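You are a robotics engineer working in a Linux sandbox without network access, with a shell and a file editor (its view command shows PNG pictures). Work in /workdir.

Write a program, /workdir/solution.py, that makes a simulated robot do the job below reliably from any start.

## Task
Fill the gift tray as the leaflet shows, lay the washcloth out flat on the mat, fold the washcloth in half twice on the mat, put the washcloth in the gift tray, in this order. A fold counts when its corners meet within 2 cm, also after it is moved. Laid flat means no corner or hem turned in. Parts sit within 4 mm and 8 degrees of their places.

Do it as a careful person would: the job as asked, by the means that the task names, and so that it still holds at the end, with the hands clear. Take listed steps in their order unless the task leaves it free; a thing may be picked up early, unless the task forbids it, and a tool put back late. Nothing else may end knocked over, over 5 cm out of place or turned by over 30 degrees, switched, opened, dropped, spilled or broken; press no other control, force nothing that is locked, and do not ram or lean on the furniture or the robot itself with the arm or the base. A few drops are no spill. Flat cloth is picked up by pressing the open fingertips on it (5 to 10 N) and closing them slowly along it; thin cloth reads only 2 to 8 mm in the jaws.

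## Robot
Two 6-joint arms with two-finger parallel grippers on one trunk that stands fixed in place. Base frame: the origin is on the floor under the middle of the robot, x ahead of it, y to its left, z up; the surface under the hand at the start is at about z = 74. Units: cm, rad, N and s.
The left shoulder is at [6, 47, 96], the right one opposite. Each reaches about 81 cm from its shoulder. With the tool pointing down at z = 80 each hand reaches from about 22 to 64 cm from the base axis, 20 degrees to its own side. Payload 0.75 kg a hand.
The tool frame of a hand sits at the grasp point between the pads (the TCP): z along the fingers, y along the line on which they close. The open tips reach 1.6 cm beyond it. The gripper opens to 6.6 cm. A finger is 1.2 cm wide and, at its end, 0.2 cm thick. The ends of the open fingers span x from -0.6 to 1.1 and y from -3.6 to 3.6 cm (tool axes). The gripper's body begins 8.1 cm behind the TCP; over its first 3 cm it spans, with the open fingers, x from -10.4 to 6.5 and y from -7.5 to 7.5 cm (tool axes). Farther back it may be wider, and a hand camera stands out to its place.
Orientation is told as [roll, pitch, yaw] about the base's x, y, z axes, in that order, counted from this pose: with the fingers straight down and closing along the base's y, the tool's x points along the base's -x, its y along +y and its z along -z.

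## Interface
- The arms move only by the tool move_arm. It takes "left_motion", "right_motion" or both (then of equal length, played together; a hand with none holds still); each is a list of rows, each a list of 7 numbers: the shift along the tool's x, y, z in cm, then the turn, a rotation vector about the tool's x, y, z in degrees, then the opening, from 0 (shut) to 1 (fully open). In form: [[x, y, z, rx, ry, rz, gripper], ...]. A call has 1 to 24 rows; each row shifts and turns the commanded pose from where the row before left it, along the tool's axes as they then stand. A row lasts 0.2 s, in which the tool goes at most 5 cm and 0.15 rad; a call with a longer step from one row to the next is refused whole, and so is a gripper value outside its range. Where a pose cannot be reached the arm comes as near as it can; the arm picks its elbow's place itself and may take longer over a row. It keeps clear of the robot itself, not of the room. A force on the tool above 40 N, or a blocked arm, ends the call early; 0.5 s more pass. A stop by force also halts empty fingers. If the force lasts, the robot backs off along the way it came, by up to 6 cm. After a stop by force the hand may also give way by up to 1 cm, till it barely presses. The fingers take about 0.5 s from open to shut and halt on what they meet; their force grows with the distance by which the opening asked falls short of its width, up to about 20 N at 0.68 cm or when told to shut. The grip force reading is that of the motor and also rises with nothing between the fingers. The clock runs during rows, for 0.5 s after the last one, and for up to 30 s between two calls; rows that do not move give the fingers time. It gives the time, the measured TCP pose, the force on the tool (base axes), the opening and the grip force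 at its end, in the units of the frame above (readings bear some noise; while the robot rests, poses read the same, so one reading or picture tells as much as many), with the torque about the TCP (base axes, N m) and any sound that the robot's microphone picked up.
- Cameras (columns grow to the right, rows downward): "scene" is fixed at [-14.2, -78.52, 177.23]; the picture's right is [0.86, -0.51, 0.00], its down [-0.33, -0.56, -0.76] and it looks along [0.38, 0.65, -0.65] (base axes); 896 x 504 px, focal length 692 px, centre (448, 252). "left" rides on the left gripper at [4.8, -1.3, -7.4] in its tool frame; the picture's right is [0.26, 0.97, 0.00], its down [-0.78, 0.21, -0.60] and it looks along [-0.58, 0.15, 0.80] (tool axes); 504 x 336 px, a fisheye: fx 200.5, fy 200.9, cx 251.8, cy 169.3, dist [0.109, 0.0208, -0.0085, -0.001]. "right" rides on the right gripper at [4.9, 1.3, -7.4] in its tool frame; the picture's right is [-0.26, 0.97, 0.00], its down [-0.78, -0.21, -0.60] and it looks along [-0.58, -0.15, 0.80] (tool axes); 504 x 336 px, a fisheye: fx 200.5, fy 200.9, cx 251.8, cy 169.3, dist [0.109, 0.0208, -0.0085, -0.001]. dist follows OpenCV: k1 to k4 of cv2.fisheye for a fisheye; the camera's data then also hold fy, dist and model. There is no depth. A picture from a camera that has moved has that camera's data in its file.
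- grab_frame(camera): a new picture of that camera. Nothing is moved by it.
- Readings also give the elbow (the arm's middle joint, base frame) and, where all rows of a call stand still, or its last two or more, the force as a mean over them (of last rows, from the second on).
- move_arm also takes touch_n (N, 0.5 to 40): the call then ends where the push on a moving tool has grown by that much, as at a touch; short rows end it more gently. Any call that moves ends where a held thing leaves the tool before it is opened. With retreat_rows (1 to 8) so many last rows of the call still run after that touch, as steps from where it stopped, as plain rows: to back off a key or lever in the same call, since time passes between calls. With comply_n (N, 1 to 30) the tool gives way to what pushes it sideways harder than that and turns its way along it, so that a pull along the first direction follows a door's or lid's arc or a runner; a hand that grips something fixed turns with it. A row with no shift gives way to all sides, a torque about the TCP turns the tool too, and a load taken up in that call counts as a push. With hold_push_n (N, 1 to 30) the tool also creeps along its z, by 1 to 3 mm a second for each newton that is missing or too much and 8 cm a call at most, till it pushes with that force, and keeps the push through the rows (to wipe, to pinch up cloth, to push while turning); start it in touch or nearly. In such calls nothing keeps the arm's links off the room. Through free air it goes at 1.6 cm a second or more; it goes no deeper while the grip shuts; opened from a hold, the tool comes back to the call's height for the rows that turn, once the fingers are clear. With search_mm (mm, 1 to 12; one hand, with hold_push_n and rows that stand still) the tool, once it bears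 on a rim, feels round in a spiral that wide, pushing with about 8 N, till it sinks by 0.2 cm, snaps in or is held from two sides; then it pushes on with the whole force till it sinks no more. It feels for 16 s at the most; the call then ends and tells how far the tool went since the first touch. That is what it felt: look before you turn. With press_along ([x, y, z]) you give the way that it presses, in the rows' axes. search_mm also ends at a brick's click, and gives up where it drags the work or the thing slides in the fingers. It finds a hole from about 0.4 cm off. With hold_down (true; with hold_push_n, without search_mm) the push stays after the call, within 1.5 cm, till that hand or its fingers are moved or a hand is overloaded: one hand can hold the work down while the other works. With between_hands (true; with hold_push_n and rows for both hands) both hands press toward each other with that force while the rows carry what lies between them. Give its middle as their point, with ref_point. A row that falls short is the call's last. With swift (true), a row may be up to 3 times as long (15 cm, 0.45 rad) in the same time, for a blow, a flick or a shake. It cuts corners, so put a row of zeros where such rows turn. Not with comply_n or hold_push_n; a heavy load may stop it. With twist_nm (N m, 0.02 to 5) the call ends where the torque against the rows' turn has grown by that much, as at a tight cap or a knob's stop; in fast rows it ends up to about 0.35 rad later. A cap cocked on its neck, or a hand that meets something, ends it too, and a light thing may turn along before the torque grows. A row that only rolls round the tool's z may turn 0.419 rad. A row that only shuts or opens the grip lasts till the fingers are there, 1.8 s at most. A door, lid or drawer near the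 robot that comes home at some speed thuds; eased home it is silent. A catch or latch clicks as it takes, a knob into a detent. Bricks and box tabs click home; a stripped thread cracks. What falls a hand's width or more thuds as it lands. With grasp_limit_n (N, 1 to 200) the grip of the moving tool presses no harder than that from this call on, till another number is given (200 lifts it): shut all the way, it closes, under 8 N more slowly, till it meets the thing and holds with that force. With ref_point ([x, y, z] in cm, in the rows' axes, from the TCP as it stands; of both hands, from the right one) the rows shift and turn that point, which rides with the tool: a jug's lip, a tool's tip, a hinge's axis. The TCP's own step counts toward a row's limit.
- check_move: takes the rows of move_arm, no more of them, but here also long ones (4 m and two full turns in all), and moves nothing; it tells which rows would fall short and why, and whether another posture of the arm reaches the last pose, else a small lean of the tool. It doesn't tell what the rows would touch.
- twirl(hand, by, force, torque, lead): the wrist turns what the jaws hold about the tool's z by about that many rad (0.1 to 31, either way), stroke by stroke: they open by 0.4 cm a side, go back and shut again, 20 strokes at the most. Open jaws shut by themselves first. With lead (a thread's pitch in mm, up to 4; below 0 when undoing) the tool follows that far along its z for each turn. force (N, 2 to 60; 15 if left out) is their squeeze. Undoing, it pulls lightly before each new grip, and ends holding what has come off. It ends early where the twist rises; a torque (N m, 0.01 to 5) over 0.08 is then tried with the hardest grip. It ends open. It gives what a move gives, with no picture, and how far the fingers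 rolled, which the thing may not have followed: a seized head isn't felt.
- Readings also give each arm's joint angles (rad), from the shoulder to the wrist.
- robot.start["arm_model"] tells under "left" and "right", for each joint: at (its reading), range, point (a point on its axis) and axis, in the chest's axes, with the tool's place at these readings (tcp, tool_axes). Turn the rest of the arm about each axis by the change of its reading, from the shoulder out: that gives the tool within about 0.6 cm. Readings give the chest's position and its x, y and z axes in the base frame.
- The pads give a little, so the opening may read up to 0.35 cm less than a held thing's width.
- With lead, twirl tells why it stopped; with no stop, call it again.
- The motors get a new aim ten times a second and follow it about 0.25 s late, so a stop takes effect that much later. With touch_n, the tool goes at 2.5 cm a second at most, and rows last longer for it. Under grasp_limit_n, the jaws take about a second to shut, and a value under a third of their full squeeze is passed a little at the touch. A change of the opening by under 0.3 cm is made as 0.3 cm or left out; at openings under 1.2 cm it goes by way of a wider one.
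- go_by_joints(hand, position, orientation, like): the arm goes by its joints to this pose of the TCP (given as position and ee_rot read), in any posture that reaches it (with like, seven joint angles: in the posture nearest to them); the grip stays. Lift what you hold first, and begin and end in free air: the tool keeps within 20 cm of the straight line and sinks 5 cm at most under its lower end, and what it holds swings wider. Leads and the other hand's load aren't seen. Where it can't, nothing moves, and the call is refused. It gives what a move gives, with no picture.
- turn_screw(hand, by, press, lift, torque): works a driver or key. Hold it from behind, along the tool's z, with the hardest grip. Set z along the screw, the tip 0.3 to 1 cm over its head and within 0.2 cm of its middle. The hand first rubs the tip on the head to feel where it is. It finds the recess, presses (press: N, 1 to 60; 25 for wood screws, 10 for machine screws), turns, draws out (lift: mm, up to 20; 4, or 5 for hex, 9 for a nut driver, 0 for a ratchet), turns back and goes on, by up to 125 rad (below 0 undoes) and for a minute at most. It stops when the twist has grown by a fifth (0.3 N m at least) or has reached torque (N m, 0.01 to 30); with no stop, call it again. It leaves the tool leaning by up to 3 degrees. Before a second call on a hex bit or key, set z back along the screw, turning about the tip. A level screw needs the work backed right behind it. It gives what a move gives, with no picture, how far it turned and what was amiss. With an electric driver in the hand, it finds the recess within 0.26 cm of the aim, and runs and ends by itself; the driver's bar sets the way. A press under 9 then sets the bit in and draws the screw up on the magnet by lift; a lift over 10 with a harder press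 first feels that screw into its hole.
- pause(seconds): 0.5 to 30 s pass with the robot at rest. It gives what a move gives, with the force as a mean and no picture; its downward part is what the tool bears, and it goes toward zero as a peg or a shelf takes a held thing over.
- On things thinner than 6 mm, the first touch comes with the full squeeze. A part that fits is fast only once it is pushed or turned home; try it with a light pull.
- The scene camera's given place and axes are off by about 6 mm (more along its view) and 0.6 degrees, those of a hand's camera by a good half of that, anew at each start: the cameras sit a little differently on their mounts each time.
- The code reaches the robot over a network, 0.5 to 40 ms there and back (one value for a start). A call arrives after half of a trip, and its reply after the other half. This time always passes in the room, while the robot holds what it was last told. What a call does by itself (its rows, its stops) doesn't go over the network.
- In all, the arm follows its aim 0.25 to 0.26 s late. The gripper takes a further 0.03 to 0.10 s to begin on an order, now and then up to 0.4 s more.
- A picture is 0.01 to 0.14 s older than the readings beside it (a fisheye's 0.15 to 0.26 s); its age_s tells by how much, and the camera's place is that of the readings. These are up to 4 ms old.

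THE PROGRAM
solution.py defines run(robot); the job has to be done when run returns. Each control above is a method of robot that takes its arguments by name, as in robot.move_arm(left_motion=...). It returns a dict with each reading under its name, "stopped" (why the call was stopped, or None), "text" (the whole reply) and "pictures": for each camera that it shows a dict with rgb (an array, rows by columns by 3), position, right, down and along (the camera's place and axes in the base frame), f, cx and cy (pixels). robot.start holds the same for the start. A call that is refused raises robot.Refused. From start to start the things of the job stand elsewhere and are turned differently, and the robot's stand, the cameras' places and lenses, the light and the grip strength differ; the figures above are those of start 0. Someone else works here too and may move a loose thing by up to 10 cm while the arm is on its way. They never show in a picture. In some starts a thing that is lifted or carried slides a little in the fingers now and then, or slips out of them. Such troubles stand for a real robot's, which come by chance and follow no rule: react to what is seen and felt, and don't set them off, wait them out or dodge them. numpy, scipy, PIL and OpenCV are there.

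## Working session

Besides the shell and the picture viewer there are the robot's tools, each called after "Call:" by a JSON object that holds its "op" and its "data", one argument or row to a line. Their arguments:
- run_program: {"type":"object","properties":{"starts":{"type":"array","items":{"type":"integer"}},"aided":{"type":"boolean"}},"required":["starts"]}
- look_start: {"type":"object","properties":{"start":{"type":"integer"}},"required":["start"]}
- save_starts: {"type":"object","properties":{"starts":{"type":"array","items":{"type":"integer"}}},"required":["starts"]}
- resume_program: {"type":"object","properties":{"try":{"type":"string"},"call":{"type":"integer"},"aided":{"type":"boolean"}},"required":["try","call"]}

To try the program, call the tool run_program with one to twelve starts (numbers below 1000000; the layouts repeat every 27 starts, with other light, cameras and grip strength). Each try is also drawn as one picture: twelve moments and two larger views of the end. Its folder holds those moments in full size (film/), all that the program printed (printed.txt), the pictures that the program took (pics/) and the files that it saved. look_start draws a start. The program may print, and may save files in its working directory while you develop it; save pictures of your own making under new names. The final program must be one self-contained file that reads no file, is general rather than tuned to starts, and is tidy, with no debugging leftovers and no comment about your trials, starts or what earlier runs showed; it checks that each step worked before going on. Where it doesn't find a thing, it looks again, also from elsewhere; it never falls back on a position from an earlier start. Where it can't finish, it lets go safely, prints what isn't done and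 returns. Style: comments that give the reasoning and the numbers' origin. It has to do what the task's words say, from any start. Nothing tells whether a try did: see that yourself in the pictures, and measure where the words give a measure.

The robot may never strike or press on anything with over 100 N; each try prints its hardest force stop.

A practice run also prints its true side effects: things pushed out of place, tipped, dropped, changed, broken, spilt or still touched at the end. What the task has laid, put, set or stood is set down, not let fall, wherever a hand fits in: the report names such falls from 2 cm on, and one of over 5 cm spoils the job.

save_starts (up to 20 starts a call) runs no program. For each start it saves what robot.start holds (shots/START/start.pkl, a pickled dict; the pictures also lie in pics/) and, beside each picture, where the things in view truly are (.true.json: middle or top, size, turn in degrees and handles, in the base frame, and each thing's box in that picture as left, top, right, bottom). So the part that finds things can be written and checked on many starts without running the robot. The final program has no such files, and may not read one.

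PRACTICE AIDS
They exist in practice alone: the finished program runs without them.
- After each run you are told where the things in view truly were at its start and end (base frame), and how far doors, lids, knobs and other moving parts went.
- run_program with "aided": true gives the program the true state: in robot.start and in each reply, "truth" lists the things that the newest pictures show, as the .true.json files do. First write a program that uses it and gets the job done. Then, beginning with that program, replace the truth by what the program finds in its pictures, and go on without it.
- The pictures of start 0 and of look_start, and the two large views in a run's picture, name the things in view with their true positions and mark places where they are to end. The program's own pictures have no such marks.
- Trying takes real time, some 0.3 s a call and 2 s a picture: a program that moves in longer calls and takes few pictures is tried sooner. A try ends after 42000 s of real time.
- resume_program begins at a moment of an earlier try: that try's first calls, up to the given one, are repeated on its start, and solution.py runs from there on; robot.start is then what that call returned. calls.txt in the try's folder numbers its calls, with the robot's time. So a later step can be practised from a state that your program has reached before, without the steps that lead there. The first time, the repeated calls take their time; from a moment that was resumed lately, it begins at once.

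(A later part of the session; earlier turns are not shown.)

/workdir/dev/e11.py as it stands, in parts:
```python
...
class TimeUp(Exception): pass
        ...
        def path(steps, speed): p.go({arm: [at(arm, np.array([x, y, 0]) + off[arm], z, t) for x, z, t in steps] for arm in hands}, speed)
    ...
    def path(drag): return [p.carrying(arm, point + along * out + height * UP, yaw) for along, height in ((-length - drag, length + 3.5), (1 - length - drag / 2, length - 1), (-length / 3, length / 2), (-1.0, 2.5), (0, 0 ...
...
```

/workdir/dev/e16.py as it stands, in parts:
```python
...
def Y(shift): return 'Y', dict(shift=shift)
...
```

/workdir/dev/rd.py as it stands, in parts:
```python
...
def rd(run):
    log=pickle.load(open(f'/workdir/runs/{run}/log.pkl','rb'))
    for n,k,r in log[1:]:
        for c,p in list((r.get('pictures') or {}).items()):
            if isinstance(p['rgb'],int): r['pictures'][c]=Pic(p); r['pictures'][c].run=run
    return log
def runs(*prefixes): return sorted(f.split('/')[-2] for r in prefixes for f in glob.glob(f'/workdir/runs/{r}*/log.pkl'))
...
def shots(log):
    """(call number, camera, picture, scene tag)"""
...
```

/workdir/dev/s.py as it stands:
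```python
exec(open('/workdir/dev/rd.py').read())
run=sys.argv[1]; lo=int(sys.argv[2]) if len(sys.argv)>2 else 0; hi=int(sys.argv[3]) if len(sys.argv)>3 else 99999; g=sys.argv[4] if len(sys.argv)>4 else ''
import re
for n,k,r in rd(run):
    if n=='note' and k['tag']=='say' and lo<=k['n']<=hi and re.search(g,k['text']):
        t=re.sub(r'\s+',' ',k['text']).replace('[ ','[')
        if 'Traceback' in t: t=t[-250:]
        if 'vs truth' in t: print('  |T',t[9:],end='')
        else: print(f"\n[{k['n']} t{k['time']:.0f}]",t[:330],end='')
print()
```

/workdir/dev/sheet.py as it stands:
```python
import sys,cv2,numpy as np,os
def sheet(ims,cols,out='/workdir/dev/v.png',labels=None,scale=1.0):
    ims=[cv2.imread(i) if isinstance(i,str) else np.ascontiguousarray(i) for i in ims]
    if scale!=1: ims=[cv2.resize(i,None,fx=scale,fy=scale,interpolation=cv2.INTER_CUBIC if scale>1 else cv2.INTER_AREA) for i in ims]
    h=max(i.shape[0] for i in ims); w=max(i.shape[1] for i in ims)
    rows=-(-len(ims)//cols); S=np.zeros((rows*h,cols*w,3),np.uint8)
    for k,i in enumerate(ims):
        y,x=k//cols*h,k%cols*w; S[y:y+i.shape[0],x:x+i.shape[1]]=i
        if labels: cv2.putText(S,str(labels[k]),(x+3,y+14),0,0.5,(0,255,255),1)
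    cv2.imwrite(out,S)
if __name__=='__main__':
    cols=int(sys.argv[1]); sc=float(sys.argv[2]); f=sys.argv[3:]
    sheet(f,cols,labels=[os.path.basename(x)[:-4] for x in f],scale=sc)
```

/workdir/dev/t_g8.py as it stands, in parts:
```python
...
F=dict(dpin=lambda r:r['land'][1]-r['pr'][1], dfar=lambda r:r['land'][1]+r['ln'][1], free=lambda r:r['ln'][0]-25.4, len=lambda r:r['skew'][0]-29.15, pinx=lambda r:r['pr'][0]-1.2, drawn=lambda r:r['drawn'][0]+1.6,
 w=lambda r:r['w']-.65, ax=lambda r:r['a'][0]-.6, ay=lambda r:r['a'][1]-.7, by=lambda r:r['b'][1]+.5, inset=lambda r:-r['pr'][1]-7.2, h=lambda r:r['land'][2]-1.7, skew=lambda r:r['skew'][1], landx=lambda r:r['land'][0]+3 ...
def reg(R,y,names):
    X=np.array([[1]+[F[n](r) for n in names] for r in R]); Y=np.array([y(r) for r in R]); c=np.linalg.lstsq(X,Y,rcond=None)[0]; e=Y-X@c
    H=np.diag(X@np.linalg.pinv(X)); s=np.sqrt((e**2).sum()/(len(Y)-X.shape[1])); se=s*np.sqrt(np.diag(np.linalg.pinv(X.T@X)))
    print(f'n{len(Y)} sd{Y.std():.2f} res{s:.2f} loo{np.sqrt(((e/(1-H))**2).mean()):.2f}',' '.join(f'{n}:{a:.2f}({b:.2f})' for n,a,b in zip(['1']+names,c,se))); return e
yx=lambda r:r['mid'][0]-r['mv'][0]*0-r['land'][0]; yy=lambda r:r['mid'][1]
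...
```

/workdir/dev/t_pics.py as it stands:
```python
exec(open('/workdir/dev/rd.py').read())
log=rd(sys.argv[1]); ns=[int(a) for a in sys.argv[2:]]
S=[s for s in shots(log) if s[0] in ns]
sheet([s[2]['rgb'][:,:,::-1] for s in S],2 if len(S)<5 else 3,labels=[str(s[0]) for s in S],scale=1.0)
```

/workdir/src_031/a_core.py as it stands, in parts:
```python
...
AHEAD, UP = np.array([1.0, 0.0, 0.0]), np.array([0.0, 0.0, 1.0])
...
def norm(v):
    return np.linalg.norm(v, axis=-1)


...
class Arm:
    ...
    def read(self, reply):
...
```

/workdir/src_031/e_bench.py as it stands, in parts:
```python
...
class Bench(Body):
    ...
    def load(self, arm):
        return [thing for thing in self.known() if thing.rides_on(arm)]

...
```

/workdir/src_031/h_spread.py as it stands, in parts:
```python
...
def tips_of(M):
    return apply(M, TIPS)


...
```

```bash
cd /workdir; cat dev/t_g7.py dev/t_g8.py; python3 dev/t_g7.py 031 | cut -c1-220
```

```text
"""Fold 2: what predicts the landing"""
import sys; sys.path.insert(0,'/workdir/dev')
from rd import *
def f(v): return '('+','.join(f'{x:5.2f}' for x in v)+')'
R=[]
for run in runs(*sys.argv[1:]):
    log=rd(run); S={}
    for n,k,r in log:
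        if n!='note' or k['tag']!='state': continue
        nm=k['name']; S[nm]=k
        if nm=='released' and 'before' in S and 'd' in S['before']:
            b=S['before']; o=b['order']; way,out=b['d'],-b['h']; A=np.c_[way,out,UP]
            near=lambda s:S[s]['C'][o][[0,3]].mean(0); far=lambda s:S[s]['C'][o][[1,2]].mean(0); tip=lambda s:S[s]['tip']
            C=b['C'][o]; a=(C[3]-C[0])@A; bb=(C[2]-C[1])@A
            if abs(a[1])>2.6: continue
            pr=(tip('pressed')-near('before'))@A; drawn=(far('lifted')-far('before'))@A; ln=(far('lifted')-tip('lifted'))@A; nl=(near('lifted')-tip('lifted'))@A
            land=(tip('down')-far('lifted'))@A; mid=(near('released')-far('released'))@A; dn=(near('down')-far('down'))@A; mv=(far('released')-far('lifted'))@A
            skew=((far('before')-near('before'))@A)
            T=S['down']['tools'][0] if 'tools' in S['down'] else np.eye(4)
            R.append(dict(run=run,a=a,b=bb,pr=pr,drawn=drawn,ln=ln,nl=nl,land=land,mid=mid,dn=dn,mv=mv,skew=skew,w=S['lifted']['w'],T=T,A=A,F=S['pressed']['F']))
            print(run[1:3]+run[-3:],'a',f(a[:2]),'len',f(skew[:2]),'pin',f(pr[:2]),f"F{S['pressed']['F'][2]:3.0f} w{S['lifted']['w']:.2f}",'drawn',f(drawn[:2]),'far-tip',f(ln[:2]),'near-tip',f(nl),'land',f(land),'down',f(dn),'mid',f(mid[:2]),'mv',f(mv[:2]))
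pickle.dump(R,open('/tmp/f2.pkl','wb'))
import pickle,numpy as np
np.set_printoptions(precision=2,suppress=True,linewidth=220)
R=[r for r in pickle.load(open('/tmp/f2.pkl','rb')) if r['mid'][0]>-5 and r['a'][0]<2 and r['a'][1]<2]
F=dict(dpin=lambda r:r['land'][1]-r['pr'][1], dfar=lambda r:r['land'][1]+r['ln'][1], free=lambda r:r['ln'][0]-25.4, len=lambda r:r['skew'][0]-29.15, pinx=lambda r:r['pr'][0]-1.2, drawn=lambda r:r['drawn'][0]+1.6,
 w=lambda r:r['w']-.65, ax=lambda r:r['a'][0]-.6, ay=lambda r:r['a'][1]-.7, by=lambda r:r['b'][1]+.5, inset=lambda r:-r['pr'][1]-7.2, h=lambda r:r['land'][2]-1.7, skew=lambda r:r['skew'][1], landx=lambda r:r['land'][0]+3.5,left=lambda r:np.linalg.det(r['A'])*r['A'][0,1]*0+(r['A'][1,0]<0))
def reg(R,y,names):
    X=np.array([[1]+[F[n](r) for n in names] for r in R]); Y=np.array([y(r) for r in R]); c=np.linalg.lstsq(X,Y,rcond=None)[0]; e=Y-X@c
    H=np.diag(X@np.linalg.pinv(X)); s=np.sqrt((e**2).sum()/(len(Y)-X.shape[1])); se=s*np.sqrt(np.diag(np.linalg.pinv(X.T@X)))
    print(f'n{len(Y)} sd{Y.std():.2f} res{s:.2f} loo{np.sqrt(((e/(1-H))**2).mean()):.2f}',' '.join(f'{n}:{a:.2f}({b:.2f})' for n,a,b in zip(['1']+names,c,se))); return e
yx=lambda r:r['mid'][0]-r['mv'][0]*0-r['land'][0]; yy=lambda r:r['mid'][1]
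for name,S in (('028/9',[r for r in R if r['run'][:3]!='027']),('all',R)):
    print(name)
    for names in (['dpin'],['dpin','free'],['dpin','free','len'],['dpin','free','len','inset'],['dpin','free','len','pinx','ax'],['dpin','free','len','left','w','h'],['dpin','pinx','drawn','ax'],['dpin','free','ax','ay','by','skew'],['dpin','free','ax']): e=reg(S,yx,names)
    print(e)
    for names in (['dpin'],['dfar'],['dpin','dfar'],['dpin','inset','ay','by'],['dpin','free','left']): e=reg(S,yy,names)
31460 a ( 0.46, 0.73) len (29.31,-0.24) pin ( 1.15,-7.46) F 15 w0.54 drawn (-1.56, 0.06) far-tip (25.64, 7.30) near-tip (-2.77, 6.64, 0.34) land (-2.91,-6.95, 1.85) down (-3.02,-0.62, 3.55) mid ( 1.18, 0.32) mv (-0.00, 0
31460 a ( 0.38, 0.52) len (29.29,-0.19) pin ( 1.15,-7.41) F 13 w0.81 drawn (-1.40,-0.06) far-tip (25.65, 6.95) near-tip (-2.92, 5.57,-1.26) land (-2.97,-6.83, 2.00) down (-4.19,-0.24, 3.45) mid ( 1.05, 0.10) mv ( 0.05, 0
31460 a ( 0.93, 1.07) len (28.90,-0.37) pin ( 1.08,-7.26) F 12 w0.57 drawn (-1.91, 0.12) far-tip (24.79, 6.99) near-tip (-2.83, 6.30, 0.56) land (-2.85,-6.91, 1.72) down (-2.73,-0.34, 2.65) mid ( 1.00, 0.02) mv ( 0.10, 0
31461 a ( 0.90, 1.85) len (27.57, 0.28) pin ( 1.36,-6.96) F 12 w1.01 drawn (-1.14,-0.16) far-tip (24.04, 7.07) near-tip (-2.72, 5.68,-0.06) land (-2.65,-7.16, 2.27) down (-3.63,-1.35, 5.15) mid (-0.69,-0.19) mv ( 0.45,-0
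31464 a ( 0.20, 0.10) len (29.27, 0.77) pin ( 1.34,-7.24) F 16 w0.70 drawn (-1.50,-0.22) far-tip (25.58, 7.74) near-tip (-3.21, 6.11,-1.71) land (-3.19,-7.35, 1.79) down (-4.17,-0.97, 2.85) mid (-0.29, 0.51) mv ( 0.10, 0
31464 a ( 1.53, 1.83) len (29.25,-0.05) pin ( 1.43,-7.23) F 12 w0.67 drawn (-1.69,-0.20) far-tip (25.22, 6.70) near-tip (-3.45, 6.17,-0.53) land (-3.20,-6.90, 1.42) down (-2.63,-0.54, 2.30) mid ( 1.09,-0.18) mv ( 0.02, 0
31467 a ( 0.64, 0.94) len (29.16,-0.13) pin ( 1.19,-7.64) F 16 w1.16 drawn (-1.25,-0.08) far-tip (25.86, 7.28) near-tip (-2.89, 6.43,-0.23) land (-3.11,-7.34, 1.74) down (-4.24,-0.32, 4.05) mid (-0.19,-0.11) mv ( 0.05, 0
31467 a ( 0.60, 0.97) len (29.34,-0.36) pin ( 1.32,-7.70) F 12 w1.08 drawn (-1.26, 0.02) far-tip (25.87, 7.07) near-tip (-2.80, 6.84, 0.03) land (-3.30,-7.15, 1.84) down (-4.26,-0.14, 3.90) mid (-0.10, 0.04) mv ( 0.04, 0
31467 a ( 0.76, 0.93) len (28.97, 0.05) pin ( 1.28,-7.21) F 15 w0.64 drawn (-1.60, 0.04) far-tip (25.18, 7.24) near-tip (-3.29, 6.06, 0.06) land (-3.09,-7.22, 1.88) down (-3.28,-0.68, 3.05) mid ( 0.52,-0.43) mv ( 0.00, 0
31469 a ( 0.62, 0.60) len (28.63,-0.38) pin ( 1.37,-7.15) F 15 w0.92 drawn (-1.25, 0.22) far-tip (25.14, 7.02) near-tip (-2.78, 6.04,-1.04) land (-2.68,-7.15, 1.97) down (-5.24,-1.15, 3.45) mid ( 0.28,-0.16) mv (-0.01, 0
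31469 a ( 0.68, 0.72) len (29.26,-0.12) pin ( 1.00,-7.70) F 10 w0.56 drawn (-1.85, 0.00) far-tip (25.38, 7.64) near-tip (-2.91, 6.58,-0.00) land (-3.12,-6.74, 1.82) down (-3.26, 0.32, 3.05) mid ( 0.28, 0.91) mv ( 0.00, 0
31483 a ( 0.89, 1.70) len (29.15, 0.35) pin ( 1.32,-7.17) F 14 w0.70 drawn (-1.55, 0.04) far-tip (25.28, 7.34) near-tip (-2.91, 5.90,-0.72) land (-3.05,-7.15, 1.41) down (-3.30,-1.01, 2.10) mid ( 0.45,-0.45) mv ( 0.05, 0
31483 a ( 0.49,-0.42) len (29.25, 0.85) pin ( 1.28,-7.33) F 14 w0.56 drawn (-1.26,-0.16) far-tip (25.83, 7.79) near-tip (-3.30, 6.18,-2.27) land (-2.93,-7.63, 1.94) down (-2.86,-0.10, 3.20) mid ( 0.18, 0.74) mv ( 0.00, 0
31483 a ( 0.91, 1.49) len (29.05, 0.33) pin ( 1.17,-7.12) F 12 w0.62 drawn (-1.55,-0.19) far-tip (25.32, 7.15) near-tip (-3.35, 4.97,-2.44) land (-3.22,-7.38, 1.60) down (-2.97,-2.27, 2.45) mid (-0.16,-0.70) mv ( 0.05, 0
```

```bash
cd /workdir; python3 dev/t_g7.py 027 028 029 031 >/dev/null; cat > dev/t_g11.py <<'EOF'
exec(open('/workdir/dev/t_g8.py').read().split("for name,S")[0])
F['thick']=lambda r:float(r['w']>0.86); F['new']=lambda r:float(r['run'][:3]=='031')
for name,S in (('028+',[r for r in R if r['run'][:3]!='027']),('all',R)):
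    print(name)
    for names in (['new'],['w'],['thick'],['thick','new'],['thick','ax'],['thick','ay'],['thick','drawn'],['thick','free'],['thick','dpin'],['thick','left'],['thick','h'],['thick','len'],['thick','skew'],['thick','drawn','dpin','ax'],['drawn']): e=reg(S,yx,names)
    for names in (['new'],['dpin'],['dpin','skew'],['dpin','ay'],['dpin','thick'],['dpin','ay','skew']): e=reg(S,yy,names)
for r in sorted(R,key=lambda r:r['w']): print(r['run'][1:3]+r['run'][-3:],f"{r['w']:.2f} {yx(r):.2f}",end=' | ')
EOF
python3 dev/t_g11.py
```

```text
028+
n38 sd0.61 res0.62 loo0.64 1:3.38(0.13) new:-0.04(0.21)
n38 sd0.61 res0.60 loo0.62 1:3.40(0.10) w:-0.99(0.65)
n38 sd0.61 res0.57 loo0.58 1:3.46(0.10) thick:-0.71(0.27)
n38 sd0.61 res0.57 loo0.59 1:3.41(0.12) thick:-0.79(0.29) new:0.16(0.21)
n38 sd0.61 res0.58 loo0.61 1:3.49(0.11) thick:-0.72(0.28) ax:-0.20(0.29)
n38 sd0.61 res0.58 loo0.60 1:3.45(0.10) thick:-0.72(0.28) ay:0.05(0.18)
n38 sd0.61 res0.57 loo0.60 1:3.44(0.10) thick:-0.54(0.32) drawn:-0.45(0.42)
n38 sd0.61 res0.58 loo0.64 1:3.46(0.10) thick:-0.70(0.28) free:-0.05(0.23)
n38 sd0.61 res0.58 loo0.60 1:3.46(0.10) thick:-0.71(0.29) dpin:-0.01(0.26)
n38 sd0.61 res0.54 loo0.58 1:3.58(0.11) thick:-0.82(0.26) left:-0.54(0.23)
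n38 sd0.61 res0.57 loo0.58 1:3.47(0.10) thick:-0.64(0.28) h:-0.48(0.45)
n38 sd0.61 res0.56 loo0.57 1:3.47(0.10) thick:-0.55(0.29) len:0.48(0.31)
n38 sd0.61 res0.50 loo0.52 1:3.46(0.09) thick:-0.82(0.24) skew:-0.91(0.26)
n38 sd0.61 res0.58 loo0.65 1:3.48(0.11) thick:-0.45(0.35) drawn:-0.63(0.46) dpin:-0.11(0.27) ax:-0.33(0.31)
n38 sd0.61 res0.58 loo0.61 1:3.38(0.09) drawn:-0.80(0.37)
n38 sd0.50 res0.48 loo0.50 1:-0.34(0.10) new:0.37(0.16)
n38 sd0.50 res0.36 loo0.37 1:-0.22(0.06) dpin:0.96(0.16)
n38 sd0.50 res0.27 loo0.29 1:-0.21(0.04) dpin:1.17(0.12) skew:0.79(0.15)
n38 sd0.50 res0.35 loo0.38 1:-0.18(0.06) dpin:0.91(0.15) ay:-0.22(0.11)
n38 sd0.50 res0.36 loo0.37 1:-0.22(0.06) dpin:0.96(0.16) thick:0.00(0.18)
n38 sd0.50 res0.24 loo0.26 1:-0.17(0.04) dpin:1.11(0.11) ay:-0.25(0.08) skew:0.82(0.13)
all
n51 sd0.67 res0.69 loo0.70 1:3.23(0.11) new:0.12(0.21)
n51 sd0.67 res0.67 loo0.69 1:3.31(0.10) w:-0.85(0.58)
n51 sd0.67 res0.65 loo0.67 1:3.35(0.10) thick:-0.56(0.25)
n51 sd0.67 res0.65 loo0.68 1:3.30(0.11) thick:-0.62(0.26) new:0.23(0.21)
n51 sd0.67 res0.66 loo0.69 1:3.35(0.10) thick:-0.55(0.26) ax:0.09(0.21)
n51 sd0.67 res0.66 loo0.70 1:3.36(0.10) thick:-0.56(0.26) ay:-0.04(0.17)
n51 sd0.67 res0.66 loo0.68 1:3.35(0.10) thick:-0.53(0.27) drawn:-0.11(0.33)
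n51 sd0.67 res0.66 loo0.70 1:3.35(0.10) thick:-0.56(0.25) free:-0.16(0.24)
n51 sd0.67 res0.65 loo0.68 1:3.37(0.10) thick:-0.51(0.25) dpin:-0.32(0.26)
n51 sd0.67 res0.65 loo0.69 1:3.40(0.11) thick:-0.62(0.26) left:-0.26(0.25)
n51 sd0.67 res0.66 loo0.68 1:3.36(0.10) thick:-0.52(0.27) h:-0.21(0.46)
n51 sd0.67 res0.65 loo0.68 1:3.36(0.10) thick:-0.51(0.26) len:0.36(0.30)
n51 sd0.67 res0.64 loo0.73 1:3.32(0.10) thick:-0.55(0.25) skew:-0.34(0.17)
n51 sd0.67 res0.66 loo0.70 1:3.36(0.10) thick:-0.44(0.28) drawn:-0.16(0.34) dpin:-0.33(0.26) ax:0.12(0.21)
n51 sd0.67 res0.68 loo0.69 1:3.27(0.10) drawn:-0.33(0.32)
n51 sd0.52 res0.52 loo0.53 1:-0.18(0.09) new:0.21(0.16)
n51 sd0.52 res0.36 loo0.37 1:-0.21(0.05) dpin:1.04(0.14)
n51 sd0.52 res0.30 loo0.34 1:-0.19(0.04) dpin:1.19(0.12) skew:0.40(0.08)
n51 sd0.52 res0.36 loo0.38 1:-0.19(0.06) dpin:1.02(0.14) ay:-0.10(0.09)
n51 sd0.52 res0.37 loo0.37 1:-0.20(0.06) dpin:1.05(0.14) thick:-0.05(0.14)
n51 sd0.52 res0.30 loo0.35 1:-0.18(0.05) dpin:1.18(0.12) ay:-0.05(0.08) skew:0.40(0.09)
27370 0.46 1.97 | 27376 0.46 2.91 | 29409 0.52 1.56 | 28396 0.54 3.77 | 31460 0.54 4.10 | 29409 0.55 2.24 | 29431 0.55 3.54 | 28385 0.56 3.30 | 31469 0.56 3.40 | 31483 0.56 3.10 | 28390 0.57 3.73 | 29422 0.57 3.82 | 29422 0.57 4.66 | 31460 0.57 3.85 | 29420 0.59 2.85 | 28390 0.62 3.27 | 29431 0.62 3.60 | 31483 0.62 3.06 | 27364 0.63 3.96 | 31467 0.64 3.61 | 28390 0.65 3.46 | 28396 0.65 3.51 | 29414 0.65 4.00 | 28398 0.66 2.88 | 28398 0.66 3.23 | 29417 0.66 3.12 | 28382 0.67 3.96 | 31464 0.67 4.28 | 28404 0.68 3.49 | 27367 0.69 2.43 | 28382 0.70 3.80 | 29420 0.70 3.83 | 31464 0.70 2.90 | 31483 0.70 3.51 | 27361 0.71 3.39 | 27367 0.76 3.57 | 27376 0.77 2.12 | 28385 0.80 3.30 | 29414 0.80 3.49 | 31460 0.81 4.01 | 27370 0.82 3.29 | 27352 0.86 3.06 | 27364 0.86 3.15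 | 29412 0.90 2.74 | 31469 0.92 2.96 | 27361 0.93 3.81 | 31461 1.01 1.96 | 27361 1.02 1.26 | 27373 1.02 3.46 | 31467 1.08 3.20 | 31467 1.16 2.91 | 
```

```bash
cd /workdir; cat > dev/t_g12.py <<'EOF'
"""Fold 2: landing against what the program can measure"""
import sys; sys.path.insert(0,'/workdir/dev')
from rd import *
R=[]
for run in runs('028','029','031'):
    log=rd(run); S={}
    for n,k,r in log:
        if n!='note' or k['tag']!='state': continue
        nm=k['name']; S[nm]=k
        if nm=='released' and 'before' in S and 'd' in S['before'] and 'goal' in S and 'start' in S['before']:
            b=S['before']; o=b['order']; way,out=b['d'],-b['h']; A=np.c_[way,out,UP]
            near=lambda s:S[s]['C'][o][[0,3]].mean(0); far=lambda s:S[s]['C'][o][[1,2]].mean(0); tip=lambda s:S[s]['tip']
            C=b['C'][o]; a=(C[3]-C[0])@A
            if a[0]>2 or abs(a[1])>2: continue
            start,goal=b['start'],S['goal']['goal']; mid=(near('released')-far('released'))@A
            R.append(dict(run=run,mid=mid,land=(tip('down')-goal)@A,pin=(tip('pressed')-start)@A,sk=(goal-start)@A,w=S['lifted']['w'],left=way[1]<0,a=a,tsk=(far('before')-near('before'))@A))
pickle.dump(R,open('/tmp/f2m.pkl','wb'))
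EOF
python3 dev/t_g12.py; cat > dev/t_g13.py <<'EOF'
import pickle,numpy as np
np.set_printoptions(precision=2,suppress=True,linewidth=220)
R=[r for r in pickle.load(open('/tmp/f2m.pkl','rb')) if r['mid'][0]>-5]
F=dict(sk=lambda r:r['sk'][1],thick=lambda r:float(r['w']>0.86),left=lambda r:float(r['left']),len=lambda r:r['sk'][0]-27.7,pinx=lambda r:r['pin'][0]-1.2,new=lambda r:float(r['run'][:3]=='031'),ay=lambda r:r['a'][1]-.7,dpin=lambda r:r['land'][1]-r['pin'][1])
def reg(R,y,names):
    X=np.array([[1]+[F[n](r) for n in names] for r in R]); Y=np.array([y(r) for r in R]); c=np.linalg.lstsq(X,Y,rcond=None)[0]; e=Y-X@c
    H=np.diag(X@np.linalg.pinv(X)); s=np.sqrt((e**2).sum()/(len(Y)-X.shape[1])); se=s*np.sqrt(np.diag(np.linalg.pinv(X.T@X)))
    print(f'n{len(Y)} sd{Y.std():.2f} res{s:.2f} loo{np.sqrt(((e/(1-H))**2).mean()):.2f}',' '.join(f'{n}:{a:.2f}({b:.2f})' for n,a,b in zip(['1']+names,c,se))); return e
yx=lambda r:r['mid'][0]-r['land'][0]; yy=lambda r:r['mid'][1]-r['land'][1]+r['pin'][1]
for names in (['new'],['sk'],['thick'],['sk','thick'],['sk','thick','left'],['sk','thick','new'],['sk','thick','len'],['sk','thick','left','len','pinx']): e=reg(R,yx,names)
print(np.sort(reg(R,yx,['sk','thick','left'])))
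for names in (['new'],['sk'],['sk','new'],['sk','ay'],['sk','left'],['sk','dpin'],['sk','thick']): e=reg(R,yy,names)
print(np.sort(reg(R,yy,['sk']))); print('sk',np.array([r['sk'][1] for r in R])); N=[r for r in R if r['run'][:3]=='031']
print('land',np.mean([r['land'] for r in N],0),np.std([r['land'] for r in N],0),'dpin',np.mean([F['dpin'](r) for r in N]),np.std([F['dpin'](r) for r in N]), 'left',[r['run'][-3:] for r in R if r['left']])
EOF
python3 dev/t_g13.py
```

```text
n38 sd0.58 res0.60 loo0.61 1:3.39(0.12) new:0.05(0.20)
n38 sd0.58 res0.57 loo0.58 1:3.37(0.09) sk:-0.65(0.33)
n38 sd0.58 res0.57 loo0.58 1:3.47(0.10) thick:-0.52(0.27)
n38 sd0.58 res0.52 loo0.54 1:3.46(0.09) sk:-0.89(0.32) thick:-0.72(0.26)
n38 sd0.58 res0.50 loo0.54 1:3.56(0.10) sk:-0.87(0.30) thick:-0.82(0.25) left:-0.47(0.21)
n38 sd0.58 res0.52 loo0.54 1:3.38(0.11) sk:-0.93(0.32) thick:-0.85(0.28) new:0.25(0.19)
n38 sd0.58 res0.53 loo0.58 1:3.46(0.11) sk:-0.90(0.33) thick:-0.72(0.27) len:0.03(0.28)
n38 sd0.58 res0.49 loo0.55 1:3.70(0.13) sk:-0.90(0.30) thick:-0.81(0.26) left:-0.58(0.22) len:0.27(0.27) pinx:1.12(0.74)
n38 sd0.58 res0.50 loo0.54 1:3.56(0.10) sk:-0.87(0.30) thick:-0.82(0.25) left:-0.47(0.21)
[-1.28 -0.84 -0.81 -0.75 -0.72 -0.38 -0.31 -0.28 -0.27 -0.24 -0.24 -0.22 -0.18 -0.14 -0.11 -0.07 -0.06 -0.03 -0.01  0.01  0.04  0.13  0.18  0.19  0.19  0.22  0.26  0.3   0.31  0.37  0.38  0.39  0.42  0.63  0.64  0.65
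  0.71  0.94]
n38 sd0.42 res0.43 loo0.44 1:-0.33(0.09) new:0.10(0.14)
n38 sd0.42 res0.28 loo0.29 1:-0.24(0.05) sk:1.14(0.17)
n38 sd0.42 res0.28 loo0.30 1:-0.28(0.06) sk:1.14(0.17) new:0.11(0.10)
n38 sd0.42 res0.26 loo0.27 1:-0.21(0.04) sk:1.04(0.15) ay:-0.24(0.08)
n38 sd0.42 res0.29 loo0.31 1:-0.24(0.05) sk:1.14(0.17) left:-0.01(0.12)
n38 sd0.42 res0.26 loo0.27 1:-0.29(0.05) sk:1.23(0.16) dpin:0.51(0.18)
n38 sd0.42 res0.27 loo0.28 1:-0.27(0.05) sk:1.23(0.17) thick:0.28(0.14)
n38 sd0.42 res0.28 loo0.29 1:-0.24(0.05) sk:1.14(0.17)
[-0.63 -0.53 -0.44 -0.37 -0.31 -0.29 -0.25 -0.22 -0.22 -0.16 -0.16 -0.14 -0.12 -0.1  -0.08 -0.05 -0.03 -0.03 -0.01  0.01  0.04  0.04  0.04  0.04  0.05  0.08  0.17  0.19  0.22  0.22  0.23  0.26  0.28  0.29  0.41  0.49
  0.54  0.55]
sk [-0.27 -0.    0.44  0.02 -0.16  0.13 -0.23  0.31  0.11 -0.09  0.21 -0.01  0.18 -0.1  -0.37 -0.28 -0.58 -0.06  0.5  -0.19 -0.29 -0.28  0.17 -0.27 -0.03 -0.24 -0.35 -0.39  0.34 -0.34 -0.03 -0.1  -0.09 -0.32  0.69  0.12
  0.31 -0.28]
land [-3.11 -7.01  2.6 ] [0.09 0.17 0.08] dpin 0.2596891693176911 0.14293365360445223 left ['382', '382', '409', '409', '483', '483', '483']
```

```bash
cd /workdir; cat > dev/t_gap.py <<'EOF'
"""Longest waits between calls"""
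exec(open('/workdir/dev/rd.py').read())
for run in runs(*sys.argv[1:]):
    log=rd(run); t=0; c=0; out=[]; last=''; tot=0
    for n,k,r in log[1:]:
        if n=='note':
            if k['tag']=='say': last=k['text'][:22]
            if k['tag']=='state': last=k['name']
            continue
        c+=1
        if 'time' in r:
            rows=max([len(k.get(h+'_motion') or []) for h in('left','right')]); own=rows*0.2+0.5 if n=='move_arm' else k.get('seconds',0)
            d=r['time']-t-own; t=r['time']; tot+=d
            if d>7: out.append(f"{c}:{d:.0f}({last})")
    print(run,round(t),'waits',round(tot),*out)
EOF
python3 dev/t_gap.py 031; python3 dev/s.py 031_start483 741 760 . | cut -c1-150 | head -20
```

```text
031_start460 1479 waits 279 37:9(tray shift [ 2. -5.  0) 737:13(cbefore) 739:9(cbefore) 742:7(cshut) 743:30(chang)
031_start461 1326 waits 390 37:10(tray shift [0. 0. 0.]) 189:10(LOST the candle cannot) 201:8(LOST the candle cannot) 213:8(LOST the candle cannot) 261:7(LOST the candle cannot) 273:8(RIGID FAILED Traceback) 636:12(stretch 30.0 28.29 [  ) 641:36(stretch 30.0 28.29 [  ) 645:64(pair 2.47 [28.9  12.99)
031_start464 1388 waits 359 37:9(tray shift [  0. -14. ) 120:10(LOST the insert is not) 707:13(stretch 31.4 30.0 [ 2.) 713:44(stretch 31.4 30.0 [ 2.) 714:30(stretch 31.4 30.0 [ 2.) 717:40(FLAT)
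031_start467 1318 waits 290 37:9(tray shift [  0. -17. ) 747:8(hlook) 749:7(hlook) 750:14(hreleased) 754:52(preinspect)
031_start469 1225 waits 283 37:10(tray shift [  0. -10. ) 80:8(   vs truth [-0.15 -0.) 94:7(LOST the insert slippe) 109:9(LOST the insert slippe) 755:12(claid) 758:11(claid) 762:35(cdone) 763:14(cdone)
031_start483 1518 waits 339 37:9(tray shift [-3.  0.  0) 740:12(chang) 742:14(wall 10 10) 743:12(claid) 745:31(claid) 746:30(claid) 747:11(claid)

[741 t1078] wall 0 0
[741 t1078] wall 0 0
[741 t1078] wall 0 0
[741 t1078] wall 10 10
[753 t1200] refit insert [0. 0. 0. 0. 0. 0.] 0.0 0  |T  [0.03 0.03 -0.02] 0.2
[753 t1200] refit insert [-0.01 0.04 0.1 0.32 0.13 -0.06] 0.61 192  |T  [0.02 0.07 0.08] 0.1
[760 t1208] size [16.31 16.42] 235 -52.0
[760 t1208] LOST Lost('the washcloth does not lie in its place')
```

```bash
cd /workdir; python3 dev/s.py 031_start461 330 840 'flat|pair|one hand|LOST|size|odds|pinch' | cut -c1-170 | head -70
```

```text
[330 t508] flat? [29.06 28.91 29.6 27.86] 2.1 824 [29.86 -11.26 58.57 -14.66 60.46 14.88 32.74 17.66]
[330 t508] pair 2.39 [33.09 17.42] sq 0.83 cost 0.00 [29.56 -10.58] sq 0.82 cost 0.00
[337 t519] pinch right off [0.05 0.15 -0.1 ] F [-1.7 -3.6 14.1] w 0.38 lean 0
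[344 t527] pinch left off [0.23 -0.23 -0.1 ] F [-3.2 3.4 15.1] w 0.26 lean 0
[355 t545] flat? [28.45 29.82 30.05 29.43] 0.52 864 [28.24 -14.32 58.03 -15.52 57.81 14.52 28.39 14.12]
[355 t545] pair 2.03 [28.55 13.44] sq 0.67 cost 0.00 [28.83 -14.18] sq 0.59 cost 0.00
[362 t554] pinch left off [0.16 -0.19 -0.11] F [-2.1 4.2 16.7] w 0.29 lean 0
[369 t561] pinch right off [0.09 0.31 -0.08] F [-1.6 -3.7 15. ] w 0.26 lean 0
[380 t584] flat? [28.75 29.15 30.06 29.51] 0.46 861 [28.99 -14.94 58.15 -15.03 57.88 15.03 28.39 13.8 ]
[408 t619] size [29.3 14.85] 386 92.0
[408 t619] LOST Lost('the washcloth is not folded in half')
[412 t621] pair 1.93 [26.81 11.19] sq 0.80 cost 0.00 [28.17 -15.84] sq 0.62 cost 0.00
[419 t634] pinch left off [0.1 -0.36 -0. ] F [-2.2 5. 13. ] w 0.43 lean 0
[420 t635] LOST Lost('a hand was stopped on its way')
[426 t641] flat? [29.47 12.9 31.6 13.25] 1.42 401 [28.61 -18.18 41.51 -18.66 41.25 12.94 28.11 11.29]
[426 t641] pair 2.07 [41.07 11.79] sq 0.55 cost 0.00 [40.9 -18.89] sq 0.82 cost 0.00
[433 t650] pinch left off [0.34 -0.13 0.17] F [-3.9 4.2 11.9] w 0.43 lean 0
[436 t652] LOST the cloth's tip is no longer where it was
[446 t663] flat? [28.5 11.99 30.06 14.31] 0.92 383 [29.07 -16.13 40.99 -17.41 43.01 12.58 28.7 12.38]
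[446 t663] pair 2.2 [28.79 12.06] sq 0.80 cost 0.00 [28.29 -15.59] sq 0.73 cost 0.00
[453 t674] pinch left off [0.23 -0.35 0.08] F [-2.3 4. 16.8] w 0.29 lean 0
[460 t682] pinch right off [0.35 0.37 0.29] F [-4.1 -5.2 20.1] w 0.32 lean 0
[472 t701] flat? [28.97 29.68 29.92 28.63] 0.6 855 [28.4 -14.42 58.08 -14.96 58.06 14.96 29.43 14.53]
[472 t701] pair 2.16 [29.81 14.29] sq 0.62 cost 0.00 [29.02 -13.78] sq 0.70 cost 0.00
[479 t709] pinch left off [0.07 -0.25 -0.1 ] F [-3.4 5.2 14. ] w 0.32 lean 0
[486 t716] pinch right off [0.11 0.23 -0.11] F [-2.8 -5.3 15.9] w 0.29 lean 0
[497 t739] flat? [28.34 29.32 30.21 29.61] 0.71 860 [28.81 -14.86 58.12 -15.54 57.77 14.66 28.17 13.47]
[497 t739] pair 2.0 [28.45 12.9 ] sq 0.61 cost 0.00 [29.22 -14.57] sq 0.66 cost 0.00
[504 t749] pinch left off [0.21 -0.36 -0.13] F [-2.8 4.9 12.6] w 0.26 lean 0
[511 t756] pinch right off [0.17 0.34 -0.11] F [-3.4 -4.2 14.2] w 0.35 lean 0
[526 t779] flat? [28.71 29.48 29.71 29.07] 0.62 852 [27.97 -12.96 57.38 -15.09 58.74 14.59 29.69 15.7 ]
[562 t822] size [29.55 13.94] 363 88.0
[562 t822] LOST Lost('the washcloth is not folded in half')
[566 t827] pair 1.76 [27.93 11.32] sq 0.43 cost 0.00 [27.29 -15.9 ] sq 0.81 cost 0.00
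[573 t840] pinch left off [0.08 -0.16 0.12] F [-2.3 2.9 15.2] w 0.7 lean 0
[580 t852] pinch right off [0.13 0.29 0.14] F [-2.2 -3.8 18.4] w 0.75 lean 0
[582 t856] LOST Lost('a hand was stopped on its way')
[589 t870] flat? [15.59 21.8 38.44 15.84] 4.98 370 [23.16 0.34 35.21 -17.83 44.17 19.55 29.07 14.77]
[589 t870] pair 1.19 [38.97 17.6 ] sq 0.47 cost 0.00 [28.7 -12.24] sq 0.96 cost 0.00
[596 t879] pinch right off [0.09 0.25 -0.08] F [-2.5 -4.7 16.7] w 0.38 lean 0
[603 t886] pinch left off [0.28 -0.33 0.13] F [-4.7 3.9 16.5] w 0.38 lean 0
[615 t906] flat? [28.23 21.25 32.83 11.48] 1.91 476 [40.29 -7.35 59.99 -15.32 57.96 17.45 46.79 20.13]
[615 t906] pair 2.11 [47.35 19.82] sq 0.64 cost 0.00 [40.49 -7.6 ] sq 0.60 cost 0.00
[622 t915] pinch left off [0.22 -0.1 0.1 ] F [-5. 3.3 15.3] w 0.29 lean 0
[629 t922] pinch right off [0.02 0.11 -0.05] F [-3.7 -5.3 11. ] w 0.26 lean 0
[644 t1001] flat? [28.43 29.07 30.27 29.31] 1.07 851 [28.95 -15.4 58.03 -15.4 57.88 14.87 28.63 13.03]
[644 t1001] pair 2.47 [28.9 12.99] sq 0.86 cost 0.00 [29.21 -15.3 ] sq 0.78 cost 0.00
[651 t1076] pinch left off [0.2 -0.35 -0.13] F [-3.5 3.7 14.9] w 0.26 lean 0
[658 t1083] pinch right off [0.16 0.29 -0.08] F [-2.1 -4. 15.4] w 0.35 lean 0
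[673 t1106] flat? [28.74 29.3 29.95 29.09] 0.66 855 [28.43 -13.66 57.69 -15.18 58.17 14.77 29.08 15.07]
[701 t1141] size [29.44 15.7 ] 415 87.0
[723 t1181] odds 0.42
[742 t1213] size [15.03 15.7 ] 208 90.0
[763 t1248] odds 0.43
[802 t1307] size [14.22 16.7 ] 193 -81.0
[802 t1307] LOST Lost('the washcloth is not folded in half')
[808 t1316] pair 0.0
[808 t1316] one hand right [34.87 -42.81] 0.0
[813 t1323] LOST Lost('a hand was stopped on its way')
```

```bash
cd /workdir; dmesg 2>/dev/null | tail -5; cat /sys/fs/cgroup/memory.events /sys/fs/cgroup/memory.max /sys/fs/cgroup/memory.peak 2>/dev/null; ls runs/031_start461 | head -20; ls runs/031_start461/pics | wc -l; sed -n '380,400p' runs/031_start461/calls.txt | cut -c1-330; cat > /tmp/h.py <<'EOF'
exec(open('/workdir/dev/rd.py').read())
log=rd('031_start461')
for n,k,r in log:
    if n=='note' and k['tag']=='state' and k['name'] in('FLAT','hem','hlook','hreleased','lifted'): print(k['n'],k['name'],k['C'][k['order']].round(1).tolist() if k.get('order') else '')
print([s[0] for s in shots(log) if 380<s[0]<700])
EOF
python3 /tmp/h.py
```

```text
calls.txt
film
film.png
log.pkl
pics
pics_0.pkl
pics_1.pkl
pics_2.pkl
printed.txt
solution.py
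390
380 584.5 s grab_frame
381 586.4 s move_arm
382 587.4 s pause
383 587.5 s grab_frame
384 587.6 s grab_frame
385 589.2 s move_arm
386 590.0 s move_arm
387 591.5 s move_arm
388 592.6 s move_arm
389 594.4 s move_arm
390 597.2 s move_arm
391 599.7 s pause
392 603.1 s move_arm
393 604.8 s move_arm
394 605.9 s pause
395 605.9 s grab_frame
396 606.0 s grab_frame
397 607.9 s move_arm
398 608.9 s pause
399 609.0 s grab_frame
400 609.1 s grab_frame
380 FLAT 
384 hem [[58.4, -14.4, 74.7], [57.9, 14.8, 75.2], [28.4, 13.7, 74.5], [29.3, -14.7, 74.5]]
389 lifted [[57.6, -14.1, 74.7], [55.2, 15.2, 75.2], [30.1, 13.8, 80.1], [30.4, -14.4, 79.2]]
396 hlook [[31.4, -15.8, 74.5], [26.6, 11.2, 74.5], [42.3, 11.5, 86.4], [40.3, -16.3, 86.0]]
400 hlook [[31.4, -15.8, 74.5], [26.6, 11.2, 74.5], [35.6, 12.6, 84.4], [35.3, -15.3, 83.9]]
404 hreleased [[31.8, -15.9, 74.5], [26.6, 11.2, 74.5], [26.8, 11.6, 75.9], [27.9, -16.0, 76.5]]
526 FLAT 
530 hem [[57.3, -14.4, 75.3], [58.4, 13.9, 75.9], [29.6, 15.5, 74.5], [28.0, -12.6, 74.8]]
535 lifted [[55.2, -14.9, 75.3], [58.1, 13.9, 75.1], [30.9, 14.8, 79.0], [29.1, -12.7, 80.1]]
542 hlook [[28.8, -16.3, 74.5], [30.7, 11.6, 74.5], [41.7, 10.6, 85.5], [40.4, -16.6, 86.6]]
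546 hlook [[28.8, -16.3, 74.5], [30.7, 11.6, 74.5], [36.0, 11.3, 83.6], [33.8, -16.1, 84.7]]
550 hreleased [[28.8, -16.4, 74.5], [30.8, 11.7, 74.5], [29.3, 12.4, 75.9], [27.4, -15.4, 77.5]]
673 FLAT 
677 hem [[57.2, -14.5, 75.9], [58.3, 14.0, 74.9], [29.0, 15.1, 74.5], [28.4, -13.4, 74.9]]
682 lifted [[54.5, -14.9, 75.9], [57.4, 13.6, 74.9], [29.3, 14.4, 79.0], [29.4, -13.7, 80.1]]
689 hlook [[27.7, -16.9, 74.5], [29.1, 9.5, 74.5], [40.7, 10.8, 85.5], [40.0, -17.0, 86.7]]
693 hlook [[27.6, -16.9, 74.5], [29.1, 9.5, 74.5], [34.7, 11.3, 83.5], [33.9, -16.5, 84.7]]
697 hreleased [[27.2, -16.9, 74.5], [27.0, 10.6, 74.5], [27.8, 11.7, 74.6], [25.4, -16.0, 75.3]]
731 lifted [[29.0, -17.2, 77.7], [27.1, 9.5, 74.5], [27.9, 10.5, 74.8], [26.1, -16.5, 79.5]]
[383, 384, 395, 396, 399, 400, 407, 408, 411, 412, 415, 425, 426, 429, 436, 441, 442, 445, 446, 449, 456, 471, 472, 475, 482, 496, 497, 500, 507, 521, 522, 525, 526, 529, 530, 541, 542, 545, 546, 553, 554, 557, 558, 561, 562, 565, 566, 569, 576, 588, 589, 592, 599, 614, 615, 618, 625, 639, 640, 643, 644, 647, 654, 668, 669, 672, 673, 676, 677, 688, 689, 692, 693]
```

```bash
cd /workdir; python3 dev/t_pics.py 031_start461 395 396 541 542 688 689 379 525 672; ls runs/031_start461/pics | head -5; ls -la runs/031_start459 | head; python3 - <<'EOF'
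exec(open('/workdir/dev/rd.py').read())
for run in runs('031','029'):
  log=rd(run); seen=False
  for n,k,r in log:
    if n=='note' and k['tag']=='state':
        if k['name']=='hem': seen=False; H=k['C'][k['order']]; F=H
        if k['name']=='hlook' and not seen:
            seen=True; C=k['C'][k['order']]; T=[tips_of(M) for M in k['tools']]
            print(run[1:3]+run[-3:],'flat h',(F[:2,2]-74.2).round(1),'near len',norm((F[2]-F[3])[:2]).round(1),'far',norm((F[0]-F[1])[:2]).round(1),'span',norm(T[0]-T[1]).round(1),'lower x',C[:2,0].round(1),'len',norm((C[0]-C[1])[:2]).round(1),'look err',[(k['seen'][i]-C[i])[0].round(1) for i in (0,1)] if k.get('seen') else '')
EOF
```

```text
000_left.json
000_left.png
000_right.json
000_right.png
000_scene.json
total 232
drwxr-xr-x   4 agent agent   4096 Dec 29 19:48 .
drwxr-xr-x 177 agent agent   4096 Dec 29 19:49 ..
drwxr-xr-x   2 agent agent  36864 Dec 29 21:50 .link
drwxr-xr-x   2 agent agent  12288 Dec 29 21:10 pics
-rw-r--r--   1 agent agent     20 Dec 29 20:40 printed.txt
-rw-r--r--   1 agent agent 169514 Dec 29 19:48 solution.py
29409 flat h [0.8 0.7] near len 29.7 far 28.9 span 24.0 lower x [33.5 32.6] len 29.3 look err [np.float64(-0.2), np.float64(-0.2)]
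29409 flat h [1.3 0.6] near len 29.7 far 29.1 span 24.5 lower x [34.5 33. ] len 29.5 look err [np.float64(-0.2), np.float64(-0.3)]
29412 flat h [1.5 0.3] near len 29.8 far 28.6 span 24.6 lower x [27.4 28.4] len 29.4 look err [np.float64(-0.2), np.float64(-0.3)]
29414 flat h [0.5 1.5] near len 29.8 far 28.9 span 24.3 lower x [32.8 30.8] len 29.3 look err [np.float64(-0.4), np.float64(-0.0)]
29414 flat h [1.5 0.6] near len 29.5 far 28.8 span 24.5 lower x [30.6 28.4] len 29.3 look err [np.float64(-0.4), np.float64(-0.1)]
29414 flat h [0.5 1.5] near len 29.7 far 28.5 span 24.1 lower x [26.8 28.4] len 28.8 look err [np.float64(-0.2), np.float64(-0.4)]
29417 flat h [1.3 0.4] near len 29.6 far 28.9 span 24.5 lower x [31.6 33. ] len 29.7 look err [np.float64(-0.2), np.float64(-0.2)]
29420 flat h [0.4 1.8] near len 29.8 far 28.8 span 24.8 lower x [26.9 28.1] len 29.1 look err [np.float64(-0.1), np.float64(-0.2)]
29420 flat h [0.7 2.1] near len 29.2 far 28.4 span 24.0 lower x [28.4 28.2] len 29.3 look err [np.float64(-0.1), np.float64(-0.3)]
29422 flat h [0.6 1.2] near len 29.4 far 28.8 span 24.3 lower x [28.5 30.5] len 28.9 look err [np.float64(-0.0), np.float64(-0.3)]
29422 flat h [0.7 1.5] near len 29.7 far 28.7 span 24.8 lower x [27. 28.] len 29.3 look err [np.float64(-0.1), np.float64(-0.3)]
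29423 flat h [1.3 1.8] near len 28.3 far 28.2 span 23.8 lower x [31.3 31. ] len 27.9 look err [np.float64(-3.0), np.float64(-2.2)]
29425 flat h [0.9 1. ] near len 28.4 far 28.6 span 23.6 lower x [30.5 29.8] len 28.1 look err [np.float64(-2.4), np.float64(-2.5)]
29431 flat h [1.8 0.4] near len 29.9 far 28.6 span 24.3 lower x [31.5 28.7] len 29.2 look err [np.float64(-0.3), np.float64(-0.1)]
29431 flat h [0.4 1.3] near len 29.6 far 28.9 span 24.3 lower x [28.5 28.7] len 29.1 look err [np.float64(-0.2), np.float64(-0.1)]
29431 flat h [0.4 1.6] near len 29.9 far 28.3 span 24.3 lower x [28.9 30.7] len 29.1 look err [np.float64(-0.0), np.float64(-0.4)]
31460 flat h [0.8 0.6] near len 29.5 far 29.1 span 24.4 lower x [26.5 28. ] len 29.4 look err [np.float64(-0.4), np.float64(-0.7)]
31460 flat h [1.7 0.7] near len 29.5 far 28.6 span 24.7 lower x [26.9 28. ] len 29.3 look err [np.float64(-0.3), np.float64(-0.4)]
31460 flat h [1.5 0.3] near len 29.7 far 28.4 span 24.5 lower x [27.3 29.4] len 29.1 look err [np.float64(-0.4), np.float64(-0.8)]
31461 flat h [0.5 1. ] near len 28.4 far 29.2 span 23.6 lower x [31.4 26.6] len 27.4 look err [np.float64(-3.1), np.float64(-0.2)]
31461 flat h [1.1 1.7] near len 28.2 far 28.3 span 23.6 lower x [28.8 30.7] len 28.0 look err [np.float64(-2.1), np.float64(-3.2)]
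31461 flat h [1.7 0.7] near len 28.5 far 28.5 span 23.8 lower x [27.7 29.1] len 26.4 look err [np.float64(-0.6), np.float64(-2.0)]
31464 flat h [0.7 0.8] near len 29.8 far 29.0 span 24.2 lower x [28.4 27.1] len 29.2 look err [np.float64(-0.3), np.float64(-0.4)]
31464 flat h [1.  0.6] near len 29.6 far 29.0 span 24.3 lower x [29.2 28.5] len 29.4 look err [np.float64(-0.4), np.float64(-0.2)]
31464 flat h [0.8 1.1] near len 29.8 far 28.8 span 24.4 lower x [30.7 27.3] len 29.2 look err [np.float64(-0.4), np.float64(-0.4)]
31467 flat h [0.9 0.5] near len 29.4 far 29.1 span 24.4 lower x [26.3 27.6] len 29.4 look err [np.float64(-0.5), np.float64(-0.6)]
31467 flat h [0.4 1.3] near len 29.7 far 28.6 span 24.2 lower x [26.  28.1] len 29.1 look err [np.float64(-0.4), np.float64(-0.7)]
31467 flat h [1.2 0.7] near len 29.6 far 29.1 span 24.4 lower x [26.9 27.5] len 29.1 look err [np.float64(-0.4), np.float64(-0.5)]
31469 flat h [0.7 1.9] near len 29.7 far 28.7 span 24.2 lower x [27.3 31.3] len 29.5 look err [np.float64(-0.3), np.float64(-0.8)]
31469 flat h [1.3 0.8] near len 29.6 far 29.2 span 24.5 lower x [26.3 26.4] len 29.5 look err [np.float64(-0.5), np.float64(-0.6)]
31483 flat h [1.8 0.3] near len 29.7 far 28.5 span 24.5 lower x [32.6 31.4] len 29.2 look err [np.float64(-0.4), np.float64(-0.5)]
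31483 flat h [0.5 0.5] near len 29.2 far 29.1 span 24.0 lower x [34.5 32.8] len 29.2 look err [np.float64(-0.4), np.float64(-0.3)]
31483 flat h [0.7 0.6] near len 29.6 far 29.4 span 24.2 lower x [33.  31.6] len 29.4 look err [np.float64(-0.4), np.float64(-0.3)]
```

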